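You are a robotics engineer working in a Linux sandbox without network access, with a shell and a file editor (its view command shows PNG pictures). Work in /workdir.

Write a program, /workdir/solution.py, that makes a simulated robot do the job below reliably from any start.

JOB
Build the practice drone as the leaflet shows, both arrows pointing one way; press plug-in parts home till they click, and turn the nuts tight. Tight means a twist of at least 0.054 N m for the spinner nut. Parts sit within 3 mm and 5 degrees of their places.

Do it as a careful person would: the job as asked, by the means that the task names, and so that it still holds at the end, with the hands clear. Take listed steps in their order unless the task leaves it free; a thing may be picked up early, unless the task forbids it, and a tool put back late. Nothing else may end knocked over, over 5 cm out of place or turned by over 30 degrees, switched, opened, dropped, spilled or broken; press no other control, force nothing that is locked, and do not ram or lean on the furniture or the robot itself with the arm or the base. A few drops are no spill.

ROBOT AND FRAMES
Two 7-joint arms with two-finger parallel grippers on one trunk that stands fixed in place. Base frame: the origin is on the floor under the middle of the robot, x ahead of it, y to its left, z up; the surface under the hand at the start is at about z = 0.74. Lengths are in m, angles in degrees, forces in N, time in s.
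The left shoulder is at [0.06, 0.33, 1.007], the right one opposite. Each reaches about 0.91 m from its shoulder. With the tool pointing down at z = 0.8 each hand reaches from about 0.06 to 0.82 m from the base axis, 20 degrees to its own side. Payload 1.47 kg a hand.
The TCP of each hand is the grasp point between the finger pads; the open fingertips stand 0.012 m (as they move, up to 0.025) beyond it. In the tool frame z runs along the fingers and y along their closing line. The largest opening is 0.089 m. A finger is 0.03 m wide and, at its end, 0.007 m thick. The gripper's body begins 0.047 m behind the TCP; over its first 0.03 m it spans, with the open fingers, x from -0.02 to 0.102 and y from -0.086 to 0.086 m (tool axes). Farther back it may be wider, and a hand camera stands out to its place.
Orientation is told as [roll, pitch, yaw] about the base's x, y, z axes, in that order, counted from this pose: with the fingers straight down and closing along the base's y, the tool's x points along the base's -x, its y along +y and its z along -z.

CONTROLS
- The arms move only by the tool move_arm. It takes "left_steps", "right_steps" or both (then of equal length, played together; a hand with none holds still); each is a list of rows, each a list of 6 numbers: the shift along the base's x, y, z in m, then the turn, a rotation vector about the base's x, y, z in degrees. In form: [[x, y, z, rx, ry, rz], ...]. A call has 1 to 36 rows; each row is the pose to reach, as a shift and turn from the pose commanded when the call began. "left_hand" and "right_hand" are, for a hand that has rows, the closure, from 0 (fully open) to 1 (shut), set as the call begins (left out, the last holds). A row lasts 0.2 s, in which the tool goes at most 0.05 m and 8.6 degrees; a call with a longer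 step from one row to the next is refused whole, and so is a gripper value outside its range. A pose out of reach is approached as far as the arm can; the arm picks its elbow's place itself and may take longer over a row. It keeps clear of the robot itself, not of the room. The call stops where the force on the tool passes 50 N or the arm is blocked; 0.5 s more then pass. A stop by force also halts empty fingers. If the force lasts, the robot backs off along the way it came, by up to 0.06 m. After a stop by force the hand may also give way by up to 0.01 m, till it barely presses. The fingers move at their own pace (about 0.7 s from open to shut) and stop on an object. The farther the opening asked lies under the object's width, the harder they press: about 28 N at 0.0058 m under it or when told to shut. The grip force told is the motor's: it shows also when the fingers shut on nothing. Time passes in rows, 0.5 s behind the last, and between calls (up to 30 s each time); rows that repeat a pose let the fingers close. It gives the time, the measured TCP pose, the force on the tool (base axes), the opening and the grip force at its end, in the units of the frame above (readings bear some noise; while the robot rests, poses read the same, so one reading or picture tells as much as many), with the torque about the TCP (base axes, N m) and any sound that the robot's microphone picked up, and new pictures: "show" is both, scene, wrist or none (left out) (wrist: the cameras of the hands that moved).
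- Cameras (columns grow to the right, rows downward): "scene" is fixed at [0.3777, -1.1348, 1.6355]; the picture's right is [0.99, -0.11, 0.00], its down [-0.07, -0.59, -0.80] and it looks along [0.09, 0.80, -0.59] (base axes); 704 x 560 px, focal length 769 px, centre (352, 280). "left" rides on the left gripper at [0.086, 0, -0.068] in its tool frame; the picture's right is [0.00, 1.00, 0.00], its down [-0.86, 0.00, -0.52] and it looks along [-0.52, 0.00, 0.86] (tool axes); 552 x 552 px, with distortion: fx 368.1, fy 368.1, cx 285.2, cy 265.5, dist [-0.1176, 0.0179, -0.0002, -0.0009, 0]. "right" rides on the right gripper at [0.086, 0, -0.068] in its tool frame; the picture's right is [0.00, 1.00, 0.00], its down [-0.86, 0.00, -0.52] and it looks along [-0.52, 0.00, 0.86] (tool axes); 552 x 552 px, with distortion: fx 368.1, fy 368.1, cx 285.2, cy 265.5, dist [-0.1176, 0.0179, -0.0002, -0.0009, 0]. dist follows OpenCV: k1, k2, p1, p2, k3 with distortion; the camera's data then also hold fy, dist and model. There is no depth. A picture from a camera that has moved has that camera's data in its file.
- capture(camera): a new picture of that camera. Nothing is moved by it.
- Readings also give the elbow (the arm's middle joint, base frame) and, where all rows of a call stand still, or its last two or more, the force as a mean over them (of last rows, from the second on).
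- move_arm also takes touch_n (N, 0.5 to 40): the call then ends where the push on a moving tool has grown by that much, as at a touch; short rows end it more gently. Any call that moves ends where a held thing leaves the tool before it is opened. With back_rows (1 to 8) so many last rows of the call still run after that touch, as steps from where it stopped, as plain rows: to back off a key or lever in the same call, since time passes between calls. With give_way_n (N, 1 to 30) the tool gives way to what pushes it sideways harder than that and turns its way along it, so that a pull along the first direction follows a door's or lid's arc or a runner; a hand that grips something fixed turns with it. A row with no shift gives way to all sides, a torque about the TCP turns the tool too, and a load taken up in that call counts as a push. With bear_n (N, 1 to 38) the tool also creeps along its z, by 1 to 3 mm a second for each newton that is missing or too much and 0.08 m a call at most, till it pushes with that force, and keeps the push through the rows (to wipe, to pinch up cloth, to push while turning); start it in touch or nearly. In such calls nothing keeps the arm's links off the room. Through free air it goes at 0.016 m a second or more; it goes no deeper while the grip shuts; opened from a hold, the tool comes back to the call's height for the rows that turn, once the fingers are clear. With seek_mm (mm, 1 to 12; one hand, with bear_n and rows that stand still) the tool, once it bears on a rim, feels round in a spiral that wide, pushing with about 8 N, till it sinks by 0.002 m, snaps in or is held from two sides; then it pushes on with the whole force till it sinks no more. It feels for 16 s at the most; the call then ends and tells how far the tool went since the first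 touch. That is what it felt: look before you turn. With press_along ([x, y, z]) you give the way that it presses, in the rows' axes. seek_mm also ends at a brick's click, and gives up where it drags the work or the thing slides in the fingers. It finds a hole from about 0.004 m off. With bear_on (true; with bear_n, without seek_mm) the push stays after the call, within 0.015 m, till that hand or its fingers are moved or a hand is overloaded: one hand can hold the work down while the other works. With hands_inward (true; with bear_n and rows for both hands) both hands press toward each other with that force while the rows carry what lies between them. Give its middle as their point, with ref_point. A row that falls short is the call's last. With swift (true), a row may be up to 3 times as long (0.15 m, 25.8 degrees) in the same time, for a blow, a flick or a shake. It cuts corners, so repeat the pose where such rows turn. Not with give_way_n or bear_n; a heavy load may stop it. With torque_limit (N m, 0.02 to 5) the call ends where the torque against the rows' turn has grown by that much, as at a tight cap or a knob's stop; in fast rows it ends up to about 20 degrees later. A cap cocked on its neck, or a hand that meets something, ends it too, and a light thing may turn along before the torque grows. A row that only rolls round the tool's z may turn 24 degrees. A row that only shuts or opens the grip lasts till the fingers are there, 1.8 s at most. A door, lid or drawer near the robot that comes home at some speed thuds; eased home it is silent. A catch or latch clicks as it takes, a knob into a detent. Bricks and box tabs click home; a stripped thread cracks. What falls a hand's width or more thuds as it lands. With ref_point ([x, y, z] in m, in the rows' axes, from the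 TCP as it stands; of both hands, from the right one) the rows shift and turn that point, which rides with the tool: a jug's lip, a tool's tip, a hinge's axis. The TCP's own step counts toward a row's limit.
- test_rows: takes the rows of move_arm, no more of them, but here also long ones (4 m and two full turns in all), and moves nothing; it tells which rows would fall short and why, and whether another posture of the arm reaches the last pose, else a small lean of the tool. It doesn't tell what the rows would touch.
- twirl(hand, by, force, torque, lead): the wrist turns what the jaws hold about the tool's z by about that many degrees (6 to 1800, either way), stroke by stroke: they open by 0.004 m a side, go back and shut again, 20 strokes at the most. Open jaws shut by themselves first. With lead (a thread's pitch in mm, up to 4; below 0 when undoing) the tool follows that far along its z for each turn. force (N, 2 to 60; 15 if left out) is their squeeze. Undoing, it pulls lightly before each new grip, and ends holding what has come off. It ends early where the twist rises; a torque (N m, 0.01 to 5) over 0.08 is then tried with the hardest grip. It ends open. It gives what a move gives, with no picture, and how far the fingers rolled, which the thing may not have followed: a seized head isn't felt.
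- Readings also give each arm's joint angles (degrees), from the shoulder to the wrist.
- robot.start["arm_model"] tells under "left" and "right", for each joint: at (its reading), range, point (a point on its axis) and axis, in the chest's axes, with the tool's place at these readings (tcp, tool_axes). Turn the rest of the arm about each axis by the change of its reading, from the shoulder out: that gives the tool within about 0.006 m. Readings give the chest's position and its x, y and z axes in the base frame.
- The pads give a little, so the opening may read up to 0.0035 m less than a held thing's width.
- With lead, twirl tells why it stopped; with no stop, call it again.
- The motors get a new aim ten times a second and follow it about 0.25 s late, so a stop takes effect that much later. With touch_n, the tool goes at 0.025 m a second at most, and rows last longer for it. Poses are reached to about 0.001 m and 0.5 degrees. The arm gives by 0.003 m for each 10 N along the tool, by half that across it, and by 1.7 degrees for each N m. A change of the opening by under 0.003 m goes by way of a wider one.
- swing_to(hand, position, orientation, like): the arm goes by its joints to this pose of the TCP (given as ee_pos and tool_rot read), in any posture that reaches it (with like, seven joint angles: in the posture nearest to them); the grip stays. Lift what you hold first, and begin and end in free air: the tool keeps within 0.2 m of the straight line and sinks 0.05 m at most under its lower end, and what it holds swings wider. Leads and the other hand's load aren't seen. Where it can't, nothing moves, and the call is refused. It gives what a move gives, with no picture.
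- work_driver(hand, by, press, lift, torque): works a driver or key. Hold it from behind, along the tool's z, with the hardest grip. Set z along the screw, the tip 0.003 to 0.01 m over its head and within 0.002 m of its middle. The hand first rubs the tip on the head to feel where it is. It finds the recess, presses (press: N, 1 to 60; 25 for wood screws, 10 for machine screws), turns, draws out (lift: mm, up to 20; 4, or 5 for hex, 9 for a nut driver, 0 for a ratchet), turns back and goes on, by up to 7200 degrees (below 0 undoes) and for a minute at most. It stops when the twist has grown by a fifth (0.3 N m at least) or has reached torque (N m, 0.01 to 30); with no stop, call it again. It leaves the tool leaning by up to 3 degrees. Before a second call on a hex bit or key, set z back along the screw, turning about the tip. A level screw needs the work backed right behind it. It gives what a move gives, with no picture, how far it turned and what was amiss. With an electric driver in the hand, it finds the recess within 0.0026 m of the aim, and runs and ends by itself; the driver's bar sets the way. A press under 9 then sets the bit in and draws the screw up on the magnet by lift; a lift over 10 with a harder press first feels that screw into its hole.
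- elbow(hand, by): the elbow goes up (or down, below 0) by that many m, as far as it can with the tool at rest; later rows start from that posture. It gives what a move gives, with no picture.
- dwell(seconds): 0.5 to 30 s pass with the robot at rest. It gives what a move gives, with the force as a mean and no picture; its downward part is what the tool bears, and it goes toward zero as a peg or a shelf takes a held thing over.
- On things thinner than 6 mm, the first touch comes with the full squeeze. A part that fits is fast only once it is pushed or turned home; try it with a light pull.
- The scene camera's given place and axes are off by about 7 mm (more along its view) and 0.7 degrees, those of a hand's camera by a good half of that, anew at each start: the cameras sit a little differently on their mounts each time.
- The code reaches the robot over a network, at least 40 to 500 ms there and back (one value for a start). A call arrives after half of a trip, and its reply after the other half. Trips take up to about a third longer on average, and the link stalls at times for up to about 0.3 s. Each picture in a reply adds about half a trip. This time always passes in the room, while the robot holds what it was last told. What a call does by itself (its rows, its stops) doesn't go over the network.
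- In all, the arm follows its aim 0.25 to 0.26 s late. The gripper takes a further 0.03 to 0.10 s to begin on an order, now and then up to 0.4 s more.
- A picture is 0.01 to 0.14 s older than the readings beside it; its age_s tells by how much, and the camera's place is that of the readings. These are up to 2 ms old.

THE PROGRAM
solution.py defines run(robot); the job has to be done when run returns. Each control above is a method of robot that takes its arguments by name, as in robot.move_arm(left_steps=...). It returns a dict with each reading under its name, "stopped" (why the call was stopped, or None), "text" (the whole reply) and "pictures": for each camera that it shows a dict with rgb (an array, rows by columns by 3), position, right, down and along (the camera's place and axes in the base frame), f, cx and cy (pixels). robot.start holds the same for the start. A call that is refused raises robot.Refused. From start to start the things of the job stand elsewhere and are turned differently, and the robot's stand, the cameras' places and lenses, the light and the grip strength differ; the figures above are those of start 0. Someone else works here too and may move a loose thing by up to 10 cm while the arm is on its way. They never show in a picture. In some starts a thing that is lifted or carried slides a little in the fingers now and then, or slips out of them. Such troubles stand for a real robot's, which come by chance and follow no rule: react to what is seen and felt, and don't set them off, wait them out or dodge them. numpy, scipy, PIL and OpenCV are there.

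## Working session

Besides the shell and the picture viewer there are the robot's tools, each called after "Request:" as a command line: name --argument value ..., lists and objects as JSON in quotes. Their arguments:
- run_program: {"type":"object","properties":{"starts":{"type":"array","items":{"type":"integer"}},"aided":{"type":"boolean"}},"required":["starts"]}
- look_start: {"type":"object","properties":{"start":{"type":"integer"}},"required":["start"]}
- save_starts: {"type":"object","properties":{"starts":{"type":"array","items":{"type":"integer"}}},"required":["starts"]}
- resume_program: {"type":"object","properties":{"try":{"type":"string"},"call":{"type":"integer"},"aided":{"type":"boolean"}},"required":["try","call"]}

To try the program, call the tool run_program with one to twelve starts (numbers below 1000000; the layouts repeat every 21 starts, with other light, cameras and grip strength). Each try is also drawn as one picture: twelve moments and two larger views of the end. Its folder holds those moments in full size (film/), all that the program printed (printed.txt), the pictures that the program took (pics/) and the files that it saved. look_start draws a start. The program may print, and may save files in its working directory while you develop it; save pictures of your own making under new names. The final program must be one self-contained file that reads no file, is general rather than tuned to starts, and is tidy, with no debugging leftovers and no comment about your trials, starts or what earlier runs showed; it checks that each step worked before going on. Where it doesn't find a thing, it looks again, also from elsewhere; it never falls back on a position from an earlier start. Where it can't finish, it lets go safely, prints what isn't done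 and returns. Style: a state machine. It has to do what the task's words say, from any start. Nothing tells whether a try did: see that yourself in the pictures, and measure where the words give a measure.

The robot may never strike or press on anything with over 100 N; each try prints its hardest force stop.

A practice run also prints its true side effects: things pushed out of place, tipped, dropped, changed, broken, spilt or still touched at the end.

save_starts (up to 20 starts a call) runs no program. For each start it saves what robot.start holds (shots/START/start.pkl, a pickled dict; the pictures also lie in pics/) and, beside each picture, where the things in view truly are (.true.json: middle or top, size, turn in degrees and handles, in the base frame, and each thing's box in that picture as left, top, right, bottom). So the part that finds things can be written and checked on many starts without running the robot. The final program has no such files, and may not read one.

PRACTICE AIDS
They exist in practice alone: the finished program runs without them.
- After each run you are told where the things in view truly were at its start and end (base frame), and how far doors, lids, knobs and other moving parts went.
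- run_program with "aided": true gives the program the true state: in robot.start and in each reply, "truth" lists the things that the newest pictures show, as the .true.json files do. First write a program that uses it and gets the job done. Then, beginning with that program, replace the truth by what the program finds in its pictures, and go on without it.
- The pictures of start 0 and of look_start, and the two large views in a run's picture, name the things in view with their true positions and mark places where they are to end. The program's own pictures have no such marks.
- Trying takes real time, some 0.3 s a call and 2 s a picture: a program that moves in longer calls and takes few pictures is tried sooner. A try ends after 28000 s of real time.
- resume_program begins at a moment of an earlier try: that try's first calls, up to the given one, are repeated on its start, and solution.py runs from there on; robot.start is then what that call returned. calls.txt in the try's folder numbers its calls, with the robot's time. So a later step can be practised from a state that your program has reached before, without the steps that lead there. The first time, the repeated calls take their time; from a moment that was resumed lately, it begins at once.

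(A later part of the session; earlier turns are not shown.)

```bash
cd /workdir && cat src/20_vision.py src/25_find.py src/30_space.py
```

```text
# ---------------------------------------------------------------- pictures

MOUNT = shift([0.0865, 0, -0.068]) @ turn(Z * 90) @ turn(X * -31.15)
TABLE_RGB = np.array([78, 106, 126])
HUES = {  # hue, its tolerance, least saturation
    "red": (0, 10, 0.42), "orange": (21, 10, 0.5), "yellow": (48, 13, 0.45), "green": (135, 28, 0.3),
    "teal": (181, 11, 0.45), "blue": (224, 11, 0.5), "purple": (268, 22, 0.3),
}

Seen = namedtuple("Seen", "solids pose")
Edges = namedtuple("Edges", "view points normals pixels found")
Fit = namedtuple("Fit", "pose score count")


def table_pixels(rgb):
    rgb = rgb[::4, ::4].reshape(-1, 3) + 1.0
    blue, green = np.log(rgb[:, 2] / rgb[:, 0]), np.log(rgb[:, 1] / rgb[:, 0])
    return rgb[(blue > 0.25) & (blue < 0.95) & (green > 0.45 * blue) & (green < 0.85 * blue) & (rgb[:, 2] > 50)]


class Lens:
    """What is learnt about one hand camera: its error of mounting and its colour cast."""

    def __init__(self):
        self.error = np.zeros(7)  # shift in mm, turn in degrees, zoom in per cent
        self.gain = np.ones(3)

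    def balance(self, views):
        """Sets the gain so that the blue table has the same colour in every camera."""
        self.gain = TABLE_RGB / np.median(np.concatenate([table_pixels(view.rgb[:330]) for view in views]), axis=0)


class View:
    """A picture from a hand camera, with the tool's pose at that moment."""

    def __init__(self, picture, lens, opening):
        self.rgb, self.lens, self.opening = picture["rgb"], lens, opening
        self.focal = np.array([picture["f"], picture.get("fy", picture["f"])])
        self.centre = np.array([picture["cx"], picture["cy"]])
        self.distortion = np.array(picture.get("dist", np.zeros(5)), float)
        self.given = shift(picture["position"])
        self.given[:3, :3] = Rotation.from_matrix(np.c_[picture["right"], picture["down"], picture["along"]]).as_matrix()
        self.tool = self.given @ inverse(MOUNT)
        self.masks = {}

    @property
    def camera(self):
        return self.given @ shift(self.lens.error[:3] * MM) @ turn(self.lens.error[3:6])

    @property
    def gripper(self):
        return Seen(fingers(round(self.opening / MM), 0.7), self.tool)

    def project(self, points):
        local = apply(inverse(self.camera), points)
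        depth = np.maximum(local[..., 2], 1e-3)
        a, b = local[..., 0] / depth, local[..., 1] / depth
        k1, k2, p1, p2 = self.distortion[:4]
        r = a * a + b * b
        bent = 1 + k1 * r + k2 * r * r
        flat = np.stack([a * bent + 2 * p1 * a * b + p2 * (r + 2 * a * a),
                         b * bent + p1 * (r + 2 * b * b) + 2 * p2 * a * b], axis=-1)
        return flat * self.focal * (1 + self.lens.error[6] / 100) + self.centre

    def rays(self, pixels):
        flat = (np.reshape(pixels, (-1, 1, 2)) - self.centre) / (self.focal * (1 + self.lens.error[6] / 100))
        flat = cv2.undistortPoints(flat, np.eye(3), self.distortion)[:, 0]
        return unit(np.c_[flat, np.ones(len(flat))]) @ self.camera[:3, :3].T

    def on_level(self, pixels, z):
        rays, eye = self.rays(pixels), place(self.camera)
        return eye + rays * ((z - eye[2]) / np.minimum(rays[:, 2:], -1e-3))

    def holds(self, pixels, border=4):
        return ((pixels > border) & (pixels < np.array(self.rgb.shape[1::-1]) - 1 - border)).all(axis=-1)

    def image(self):
        """The picture, smoothed and brought to the usual colours and brightness."""
        rgb = self.rgb * self.lens.gain
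        table = table_pixels(rgb)
        if len(table) > 1000:
            rgb *= np.clip(TABLE_RGB[2] / np.percentile(table[:, 2], 60), 0.7, 1.5)
        return cv2.GaussianBlur(rgb.astype(np.float32), (0, 0), 0.7)

    @property
    def clear(self):
        """1 where the picture is not covered by the gripper itself."""
        clear = np.ones(self.rgb.shape[:2], np.uint8)
        for solid in fingers(round(self.opening / MM), 2):
            pixels = np.clip(self.project(apply(self.tool, solid.points)), -3000, 3000)
            cv2.fillConvexPoly(clear, cv2.convexHull(pixels.astype(np.int32)), 0)
        clear[-45:] = 0
        return clear

    def mask(self, colour):
        if not self.masks:
            hue, saturation, value = cv2.split(cv2.cvtColor(self.image / 255, cv2.COLOR_RGB2HSV))
            masks = {name: (abs(wrap(hue - middle)) < spread) & (saturation > least) & (value > 0.14)
                     for name, (middle, spread, least) in HUES.items()}
            masks["table"] = (abs(hue - 205) < 13) & (saturation > 0.24) & (saturation < 0.54) & (value > 0.24)
            masks["black"] = (value < 0.17) | ((value < 0.42) & (saturation < 0.24))
            masks["grey"] = (value > 0.22) & (saturation < 0.24)
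            masks["white"] = (value > 0.48) & (saturation < 0.22)
            masks["metal"] = saturation < 0.28
            self.masks = {name: mask.astype(np.uint8) for name, mask in masks.items()}
        return self.masks[colour]


def sample(image, pixels):
    flat = np.reshape(pixels, (-1, 2)).astype(np.float32)
    rows = np.resize(flat, (len(flat) // 1024 + 1, 1024, 2))
    values = cv2.remap(image, rows, None, cv2.INTER_LINEAR, borderMode=cv2.BORDER_REPLICATE)
    return values.reshape((-1,) + image.shape[2:])[:len(flat)].reshape(np.shape(pixels)[:-1] + image.shape[2:])


def hidden(view, points, things):
    covered = np.zeros(len(points), bool)
    for thing in things:
        back = inverse(thing.pose)
        eye, local = apply(back, place(view.camera)), apply(back, points)
        for solid in thing.solids:
            covered |= solid.hides(eye, local)
    return covered


def outline(view, solids, pose, others, spacing=4):
    """Visible points on the outlines of the solids, with their normals in the picture and colours."""
    points, normals, colours = [], [], []
    for solid in solids:
        pixels = np.clip(view.project(apply(pose, solid.points)), -900, 1400)
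        ring = cv2.convexHull(pixels.astype(np.float32), returnPoints=False)[:, 0]
        ends = np.roll(ring, -1)
        sides = length(pixels[ends] - pixels[ring]) + 1e-6
        count = max(8, int(sides.sum() / spacing))
        run = np.interp((np.arange(count) + 0.5) / count * sides.sum(), np.r_[0, np.cumsum(sides)], np.arange(len(ring) + 1))
        first, second = ring[run.astype(int)], ends[run.astype(int)]
        points.append(solid.points[first] + (solid.points[second] - solid.points[first]) * (run % 1)[:, None])
        normals.append(unit(pixels[second] - pixels[first])[:, ::-1] * [1, -1])
        colours += [solid.colour] * count
    points, normals, colours = np.concatenate(points), np.concatenate(normals), np.array(colours)
    pixels = view.project(apply(pose, points))
    keep = view.holds(pixels)
    keep[keep] = ~hidden(view, apply(pose, points[keep]), [Seen(solids, pose), view.gripper, *others])
    if keep.any():
        eye = apply(inverse(pose), place(view.camera))
        past = eye + view.rays(pixels[keep] + 1.5 * normals[keep]) @ pose[:3, :3]
        alike = np.zeros(len(past), bool)
        for solid in solids:
            alike |= solid.hides(eye, past) & (colours[keep] == solid.colour)
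        keep[keep] = ~alike
    return points[keep], normals[keep], colours[keep]


def match_edges(view, solids, pose, reach, others=()):
    """Looks along each normal, up to reach pixels, for the edge where that colour ends."""
    points, normals, colours = outline(view, solids, pose, others)
    steps = np.arange(-reach - 4, reach + 5)
    start = view.project(apply(pose, points))
    lines = start[:, None] + normals[:, None] * steps[:, None]
    profile = sample(view.image, lines)
    slope = length(profile[:, 4:-2] - profile[:, 2:-4])
    inside = np.zeros(lines.shape[:2])
    for colour in set(colours):
        inside[colours == colour] = sample(view.mask(colour), lines[colours == colour])
    before, after = (inside[:, 1:-7] + inside[:, 2:-6]) / 2, (inside[:, 6:-2] + inside[:, 7:-1]) / 2
    left, middle, right = slope[:, :-2], slope[:, 1:-1], slope[:, 2:]
    merit = np.sqrt(middle) * (0.25 + before * (1.5 - after)) * np.exp(-0.7 * (steps[4:-4] / reach) ** 2)
    merit *= (middle >= left) & (middle > right) & (middle > 7)
    best = np.arange(len(points)), merit.argmax(axis=1)
    bend = np.minimum(left[best] - 2 * middle[best] + right[best], -1e-3)
    offset = steps[4:-4][best[1]] + np.clip((left[best] - right[best]) / (2 * bend), -0.5, 0.5)
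    return Edges(view, points, normals, start + normals * offset[:, None], merit[best] > 0)


def misses(edges, pose):
    """How many pixels each found edge lies off the outline at this pose."""
    away = edges.view.project(apply(pose, edges.points)) - edges.pixels
    return (away * edges.normals).sum(axis=1)[edges.found]


ON_TABLE = np.diag([20 * MM, 20 * MM, 0, 0, 0, 30])[[0, 1, 5]]
UPRIGHT = np.diag([20 * MM, 20 * MM, 8 * MM, 0, 0, 30])[[0, 1, 2, 5]]
ANY_WAY = np.diag([20 * MM, 20 * MM, 8 * MM, 10, 10, 30])


def fit(views, solids, pose, freedom=ON_TABLE, others=(), reaches=(10, 5, 3, 2)):
    """Moves the solids till their outlines lie on the pictures' edges.

    Each row of freedom is a step that they may take, at about its expected size.
    The score is the share of the visible outline that ends on an edge.
    """
    amounts = np.zeros(len(freedom))
    for reach in reaches:
        matches = [match_edges(view, solids, nudged(pose, amounts @ freedom), reach, others) for view in views]

        def errors(trial):
            moved = nudged(pose, trial @ freedom)
            return np.concatenate([misses(edges, moved) for edges in matches] + [trial])

        amounts = least_squares(errors, amounts, loss="cauchy", f_scale=reach / 4, max_nfev=8).x
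    pose = nudged(pose, amounts @ freedom)
    count = sum(len(edges.points) for edges in matches)
    hits = sum((abs(misses(edges, pose)) < 1.1).sum() for edges in matches)
    return Fit(pose, hits / max(count, 1), count)


# ---------------------------------------------------------------- finding things

SUPPORTS = (0, 8 * MM, 16 * MM)  # the table, a holder, the propeller rack


def disc(radius):
    return cv2.getStructuringElement(cv2.MORPH_ELLIPSE, (2 * int(max(1, radius)) + 1,) * 2)


def silhouettes(view, things):
    mask = np.zeros(view.rgb.shape[:2], np.uint8)
    for thing in things:
        for solid in thing.solids:
            pixels = np.clip(view.project(apply(thing.pose, solid.points)), -3000, 3000)
            cv2.fillConvexPoly(mask, cv2.convexHull(pixels.astype(np.int32)), 1)
    return mask


def evidence(view, colour, known):
    """1 where the picture has that colour, -1 where it has not, 0 where something known is in the way."""
    scale = view.focal[0] / (place(view.camera)[2] - TABLE)
    mask, value = view.mask(colour), view.image.max(axis=2)
    red, green, blue = cv2.split(cv2.GaussianBlur(np.log(view.image + 1), (0, 0), 1))
    if colour == "metal":  # a small patch, bluer than a holder or less blue than the table
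        tint, window = blue - red, np.ones((int(26 * MM * scale) | 1,) * 2, np.uint8)
        mask = (cv2.morphologyEx(tint, cv2.MORPH_TOPHAT, window) > 0.035) & (tint < 0.2)
        mask |= (cv2.morphologyEx(np.minimum(tint, 0.5), cv2.MORPH_BLACKHAT, window) > 0.1) & (tint < 0.38)
        mask &= (value > 45) & (tint > -0.03) & (abs(green - red - 0.6 * tint) < 0.05)
    elif colour == "white":  # a small patch, or with dark stripes close by, unlike a holder
        mask = cv2.morphologyEx(mask, cv2.MORPH_CLOSE, disc(2.5 * MM * scale))
        stripes = mask * np.float32(cv2.morphologyEx(value, cv2.MORPH_BLACKHAT, disc(2.5 * MM * scale)) > 30)
        plain = np.uint8(cv2.blur(stripes, (int(18 * MM * scale),) * 2) < 0.2)
        _, labels, boxes, _ = cv2.connectedComponentsWithStats(mask)
        small = boxes[:, 2:4].max(axis=1) < 0.11 * scale
        mask &= small[labels] | (cv2.distanceTransform(plain, cv2.DIST_L2, 3) < 24 * MM * scale)
    elif colour == "black":
        mask = (mask > 0) & (value < 90)
    mask = cv2.morphologyEx(mask.astype(np.uint8), cv2.MORPH_OPEN, disc(1.5 * MM * scale))
    return (2 * mask.astype(np.float32) - 1) * (view.clear > cv2.dilate(silhouettes(view, known), disc(2)))


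def level_grid(centre, half, cell):
    xs, ys = (np.arange(-n, n + 1) * cell for n in np.ceil(np.ones(2) * half / cell))
    return centre + np.stack(np.meshgrid(xs, ys, [0]), axis=-1)[:, :, 0]


def levelled(view, image, grid):
    """The image as it falls on the grid; 0 outside the picture."""
    pixels = view.project(grid)
    return (sample(image, pixels).T * view.holds(pixels).T).T


def stencil(kind, attitude, sight, cell):
    """The part seen from sight, cast on the level of its middle: positive on its colour, negative around."""
    pose = attitude @ shift(-kind.middle)
    eye = apply(inverse(pose), sight)
    size = 2 * int(np.ceil((kind.radius + 12 * MM) / cell)) + 1
    drawing, fine = np.zeros((4 * size,) * 2, np.uint8), cell / 4
    for solid in kind.solids:
        if solid.colour == kind.colour or not kind.solids[0].hides(eye, solid.middle[None])[0]:
            points = apply(pose, solid.points)
            cast = sight[:2] + (points - sight)[:, :2] * sight[2] / (sight[2] - points[:, 2:])
            cv2.fillConvexPoly(drawing, cv2.convexHull(np.int32(cast / fine + 2 * size)), 1 + (solid.colour != kind.colour))
    inside = drawing == 1
    around = cv2.distanceTransform(np.uint8(~inside), cv2.DIST_L2, 3) < 6 * MM / fine
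    around &= ~inside if kind.colour in HUES else drawing == 0
    weights = inside / max(inside.sum(), 1) - around / max(around.sum(), 1)
    return 8 * cv2.resize(np.float32(weights), (size, size), interpolation=cv2.INTER_AREA)


def likeness(kind, attitude, layers, cell):
    """For each cell, how well the part so turned explains the layers: (line of sight, levelled evidence)."""
    hits, seen = 0, 0.1
    for sight, image in layers:
        weights = stencil(kind, attitude, sight, cell)
        hits = hits + cv2.filter2D(image, -1, weights, borderType=cv2.BORDER_CONSTANT)
        seen = seen + cv2.filter2D(np.float32(image != 0), -1, abs(weights), borderType=cv2.BORDER_CONSTANT)
    return hits / np.maximum(seen, 0.7 * len(layers))


def attitudes(kind, rest):
    period = kind.period if tilt(rest) < 1 else 360
    count = max(6, int(np.radians(period) * kind.radius / (9 * MM))) if period else 1
    return [turn(Z * yaw) @ moved_to(rest, 0) for yaw in np.arange(count) * period / count]


def showing(views, point, known=()):
    """The views that show the point, the nearest first."""
    def shows(view):
        pixel = view.project(point)
        return view.holds(pixel, 10) and view.clear[int(pixel[1]), int(pixel[0])] and not hidden(view, point[None], known)[0]

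    return sorted(filter(shows, views), key=lambda view: length(place(view.camera) - point))


def tilt(pose):
    return angle_between(pose[:3, 2], Z)


def likely_spots(kind, proofs, centre, half):
    """Where on the table the kind may be, the likeliest spot first."""
    cell, merits, grids = 3 * MM, [], []
    for rest, support in itertools.product(kind.rests[:2], SUPPORTS[1:2] if len(kind.rests) > 1 else SUPPORTS[::2]):
        grid = level_grid(np.r_[centre[:2], TABLE + support + apply(rest, kind.middle)[2]], half, cell)
        images = np.array([levelled(view, proof, grid) for view, proof in proofs.items()])
        layer = 10 * Z, images.sum(axis=0) / (abs(images).sum(axis=0) + 0.3)
        merits.append(np.max([likeness(kind, attitude, [layer], cell) for attitude in attitudes(kind, rest)], axis=0))
        grids.append(grid)
    merits, grids = np.ravel(merits), np.reshape(grids, (-1, 3))
    while merits.max() > 0.25:
        spot = grids[merits.argmax()]
        merits[length((grids - spot)[:, :2]) < min(1.5 * kind.radius, 30 * MM)] = 0
        yield spot


def examine(kind, proofs, spot, known):
    """The way of resting near that spot that best explains the pictures, if any does."""
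    views = showing(proofs, spot, known)[:4]
    cell = np.clip(kind.radius / 14, 1.2 * MM, 3 * MM)
    guesses = []
    ring = np.array([apply(turn(Z * angle), X * 15 * MM) for angle in range(0, 360, 15)]) + np.r_[spot[:2], TABLE]
    bare = kind is NUT and any(sample(view.mask("table"), view.project(ring)).mean() > 0.75 for view in views)
    for rest, support in itertools.product(kind.rests if views else [], SUPPORTS[:1] if bare else SUPPORTS):
        middle = np.r_[spot[:2], TABLE + support + apply(rest, kind.middle)[2]]
        grid = level_grid(middle, kind.radius + 25 * MM, cell)
        layers = [(place(view.camera) - middle, levelled(view, proofs[view], grid)) for view in views]
        for attitude in attitudes(kind, rest):
            merit = likeness(kind, attitude, layers, cell) * (length(grid - middle) < 18 * MM)
            pose = shift(grid[np.unravel_index(merit.argmax(), merit.shape)]) @ attitude @ shift(-kind.middle)
            guesses.append((merit.max() - support - 0.1 * (tilt(rest) > 1), pose))
    guesses = sorted((guess for guess in guesses if guess[0] > 0.4), key=lambda guess: -guess[0])
    trials = []
    for merit, pose in guesses[:3] + [guess for guess in guesses[3:] if tilt(guess[1]) < 1][:2]:
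        reach = round(0.17 * min(kind.radius, 0.035) * views[0].focal[0] / length(place(views[0].camera) - spot))
        found = fit(views, kind.solids, pose, ON_TABLE, known, (max(reach, 2), max(reach // 2, 2), 2))
        if length(place(found.pose) - place(pose)) < 3 * MM + 0.2 * kind.radius:
            trials.append((merit, found))
    if not trials:
        return None
    merit, found = max(trials, key=lambda trial: trial[0] + trial[1].score)
    if len(views) > 1 and kind is not NUT:
        leaning = fit(views, kind.solids, found.pose, ANY_WAY, known, (8, 5, 3, 2))
        found = leaning if leaning.score > found.score + 0.1 else found
    return found._replace(score=(merit + found.score) / 2)


def find(kind, views, known, centre, half, count=1):
    """Up to so many parts of that kind in an area of the table, the most convincing first."""
    proofs = {view: evidence(view, kind.colour, known) for view in views}
    fits = []
    for spot in itertools.islice(likely_spots(kind, proofs, centre, half), count + 6):
        found = examine(kind, proofs, spot, known)
        if found and found.score > 0.5 and all(length(place(found.pose) - place(other.pose)) > 0.015 for other in fits):
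            fits.append(found)
        if sum(other.score > 0.75 for other in fits) >= count:
            break
    return sorted(fits, key=lambda found: -found.score)


def find_frame(views):
    """The frame's rough pose: where sockets of all four colours lie in their square."""
    cell = 3 * MM
    xs, ys = np.arange(0.2, 1.1, cell), np.arange(-0.8, 0.8, cell)
    grid = np.stack(np.meshgrid(xs, ys, [TABLE + 34 * MM]), axis=-1)[:, :, 0]
    seen, shares = np.zeros(grid.shape[:2], np.float32), dict.fromkeys(SOCKETS, 0)
    for view in views:
        pixels = view.project(grid)
        visible = view.holds(pixels) & (sample(view.clear, pixels) > 0)
        seen += visible
        for colour in SOCKETS:
            shares[colour] = shares[colour] + visible * sample(view.mask(colour), pixels)
    for colour in SOCKETS:
        share = shares[colour] / (seen + 0.5)
        shares[colour] = np.maximum(cv2.GaussianBlur(share, (0, 0), 3) - cv2.GaussianBlur(share, (0, 0), 12), 0) ** 0.5
    best, pose = 1.9, None
    for yaw in range(0, 360, 2):
        votes = sum(np.roll(shares[colour], -np.round(apply(turn(Z * yaw), at)[1::-1] * MM / cell).astype(int), (0, 1))
                    for colour, at in SOCKETS.items())
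        if votes.max() > best:
            row, column = np.unravel_index(votes.argmax(), votes.shape)
            best, pose = votes.max(), shift([xs[column], ys[row], TABLE]) @ turn(Z * yaw)
    return pose


def calibrate(views, frame):
    """Fits the cameras' errors of mounting and the frame's pose to the same pictures."""
    lenses = list(dict.fromkeys(view.lens for view in views))
    spread = np.r_[1, 1, 1, np.tile([5, 5, 5, 0.5, 0.5, 0.5, 0.3], len(lenses))]

    def settle(values):
        for lens, error in zip(lenses, values[3:].reshape(-1, 7)):
            lens.error = error
        return nudged(frame, values[:3] @ ON_TABLE)

    values = np.concatenate([np.zeros(3)] + [lens.error for lens in lenses])
    views = [view for view in views if view.holds(view.project(place(frame)), -60)]
    for reach in (30, 18, 10, 5, 3, 2):
        solids = FRAME.solids if reach < 15 else [solid for solid in FRAME.solids if solid.colour in HUES]
        matches = [match_edges(view, solids, settle(values), reach) for view in views]

        def errors(trial):
            pose = settle(trial)
            return np.concatenate([misses(edges, pose) for edges in matches] + [trial / spread])

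        values = least_squares(errors, values, loss="cauchy", f_scale=reach / 4, x_scale=spread, max_nfev=10).x
    return fit(views, FRAME.solids, settle(values), reaches=(2,))


# ---------------------------------------------------------------- room to move

CELL = 2 * MM
CHART = level_grid(np.array([0.6, 0, TABLE]), np.array([0.45, 0.9]), CELL)
HOLDER, TALL = 8 * MM, 0.3


def cells(points):
    index = np.round((points[..., :2] - CHART[0, 0, :2]) / CELL)
    return np.clip(index, 0, np.array(CHART.shape[1::-1]) - 1).astype(np.int32)


def under(chart, points):
    index = cells(points)
    return chart[index[..., 1], index[..., 0]]


def spread(poses, points):
    """The points at each of the poses."""
    poses = np.reshape(poses, (-1, 4, 4))
    return points @ poses[:, :3, :3].transpose(0, 2, 1) + poses[:, None, :3, 3]


def grown(chart, distance):
    return cv2.dilate(chart, disc(distance / CELL))


def distance_to(mask):
    return cv2.distanceTransform(np.uint8(mask == 0), cv2.DIST_L2, 5) * CELL


def patches(mask):
    """The connected parts of the mask, the largest first."""
    count, labels = cv2.connectedComponents(np.uint8(mask))
    return sorted((labels == label for label in range(1, count)), key=lambda patch: -patch.sum())


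def filled(mask):
    return cv2.fillConvexPoly(np.zeros(mask.shape, np.uint8), cv2.convexHull(cv2.findNonZero(np.uint8(mask))), 1) > 0


def relief(things):
    """How high the things stand over each cell of the table."""
    heights = np.zeros(CHART.shape[:2], np.float32)
    pieces = [apply(thing.pose, solid.points) for thing in things for solid in thing.solids]
    for points in sorted(pieces, key=lambda points: points[:, 2].max()):
        cv2.fillConvexPoly(heights, cv2.convexHull(cells(points)), points[:, 2].max() - TABLE)
    return heights


def leaning_board(patch):
    """A bound on the height of the leaflet's stand, which leans back from its front edge."""
    rows = np.nonzero(patch.any(axis=1))[0]
    x, y = CHART[rows, patch[rows].argmax(axis=1), :2].T
    slope = np.median((x[30:] - x[:-30]) / (y[30:] - y[:-30])) if len(rows) > 30 else 0
    depth = CHART[..., 0] - slope * CHART[..., 1] - np.min(x - slope * y)
    return np.minimum(0.015 + 2 * depth, TALL)


class Ground:
    """The table top and what is on it besides the kit: low grey holders, the leaflet, other things (taken as tall)."""

    def __init__(self, views, known):
        counts = 0
        for view in views:
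            free = view.clear > cv2.dilate(silhouettes(view, known), disc(3))
            edges = cv2.dilate(cv2.Canny(np.uint8(np.clip(view.image[..., 1], 0, 255)), 40, 70), disc(4))
            layers = np.dstack([free, cv2.erode(view.mask("table"), disc(1)), view.mask("grey"), edges > 0])
            counts = counts + levelled(view, np.uint8(layers * free[..., None]), CHART + Z * HOLDER / 2)
        seen, table, grey, edges = cv2.split(counts)
        bare = patches(cv2.morphologyEx(np.uint8(table > 0), cv2.MORPH_OPEN, disc(2)))[0]
        self.top = filled(bare)
        low, high = CHART[self.top][:, :2].min(axis=0), np.minimum(CHART[self.top][:, :2].max(axis=0), 0.92)
        self.area = (low + high) / 2, (high - low) / 2 + 0.02
        beyond = (distance_to(self.top) > 0.09) & (CHART[..., 0] > low[0])
        self.heights = np.float32(beyond * TALL / 2)
        standing = [thing for thing in known if apply(thing.pose, corners(thing.solids))[:, 2].min() < TABLE + 3 * MM]
        covered = self.top & ~bare & (distance_to(relief(standing)) > 6 * MM)
        for patch in patches(cv2.morphologyEx(np.uint8(covered), cv2.MORPH_OPEN, np.ones((13, 13)))):
            sides = np.array(cv2.minAreaRect(cv2.findNonZero(np.uint8(patch)))[1]) * CELL
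            if sides.min() < 0.16 and sides.max() < 0.28 and grey[patch].sum() > 0.6 * seen[patch].sum():
                self.heights[filled(patch)] = HOLDER
            elif sides.max() > 0.35 and sides.min() > 0.08:
                self.heights[patch] = leaning_board(patch)[patch]
            elif (seen[patch] > 0).mean() > 0.5:
                self.heights[patch] = TALL
        self.rough = (edges > 0.5 * seen) & (distance_to(self.heights != np.float32(HOLDER)) > 8 * MM)


class Room:
    """The heights that the gripper has to stay above."""

    def __init__(self, ground, things):
        self.ground = ground
        self.heights = np.maximum(ground.heights, relief(things))
        self.near = TABLE + grown(self.heights, 2 * MM) + 0.5 * MM
        self.wide = TABLE + grown(self.heights, 9 * MM)

    def intrusion(self, tools, opening, load=None):
        """For each pose of the tool, how far it would have to rise to be clear."""
        tips, body = gripper_points(round(opening / MM))
        tips, body = spread(tools, tips), spread(tools, body if load is None else np.r_[body, load])
        return np.maximum((under(self.near, tips) - tips[..., 2]).max(axis=1),
                          (under(self.wide, body) + 3 * MM - body[..., 2]).max(axis=1))

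    def crowding(self, tools, opening):
        """For each pose, the share of the fingertips that comes close to something."""
        tips = spread(tools, gripper_points(round(opening / MM))[0])
        return ((under(self.wide, tips) > tips[..., 2]) | under(self.ground.rough, tips) & (tips[..., 2] < TABLE + 0.025)).mean(axis=1)

    def clearance(self):
        """How far each cell is from the nearest thing or edge."""
        return distance_to((self.heights > 0) | ~self.ground.top)
```

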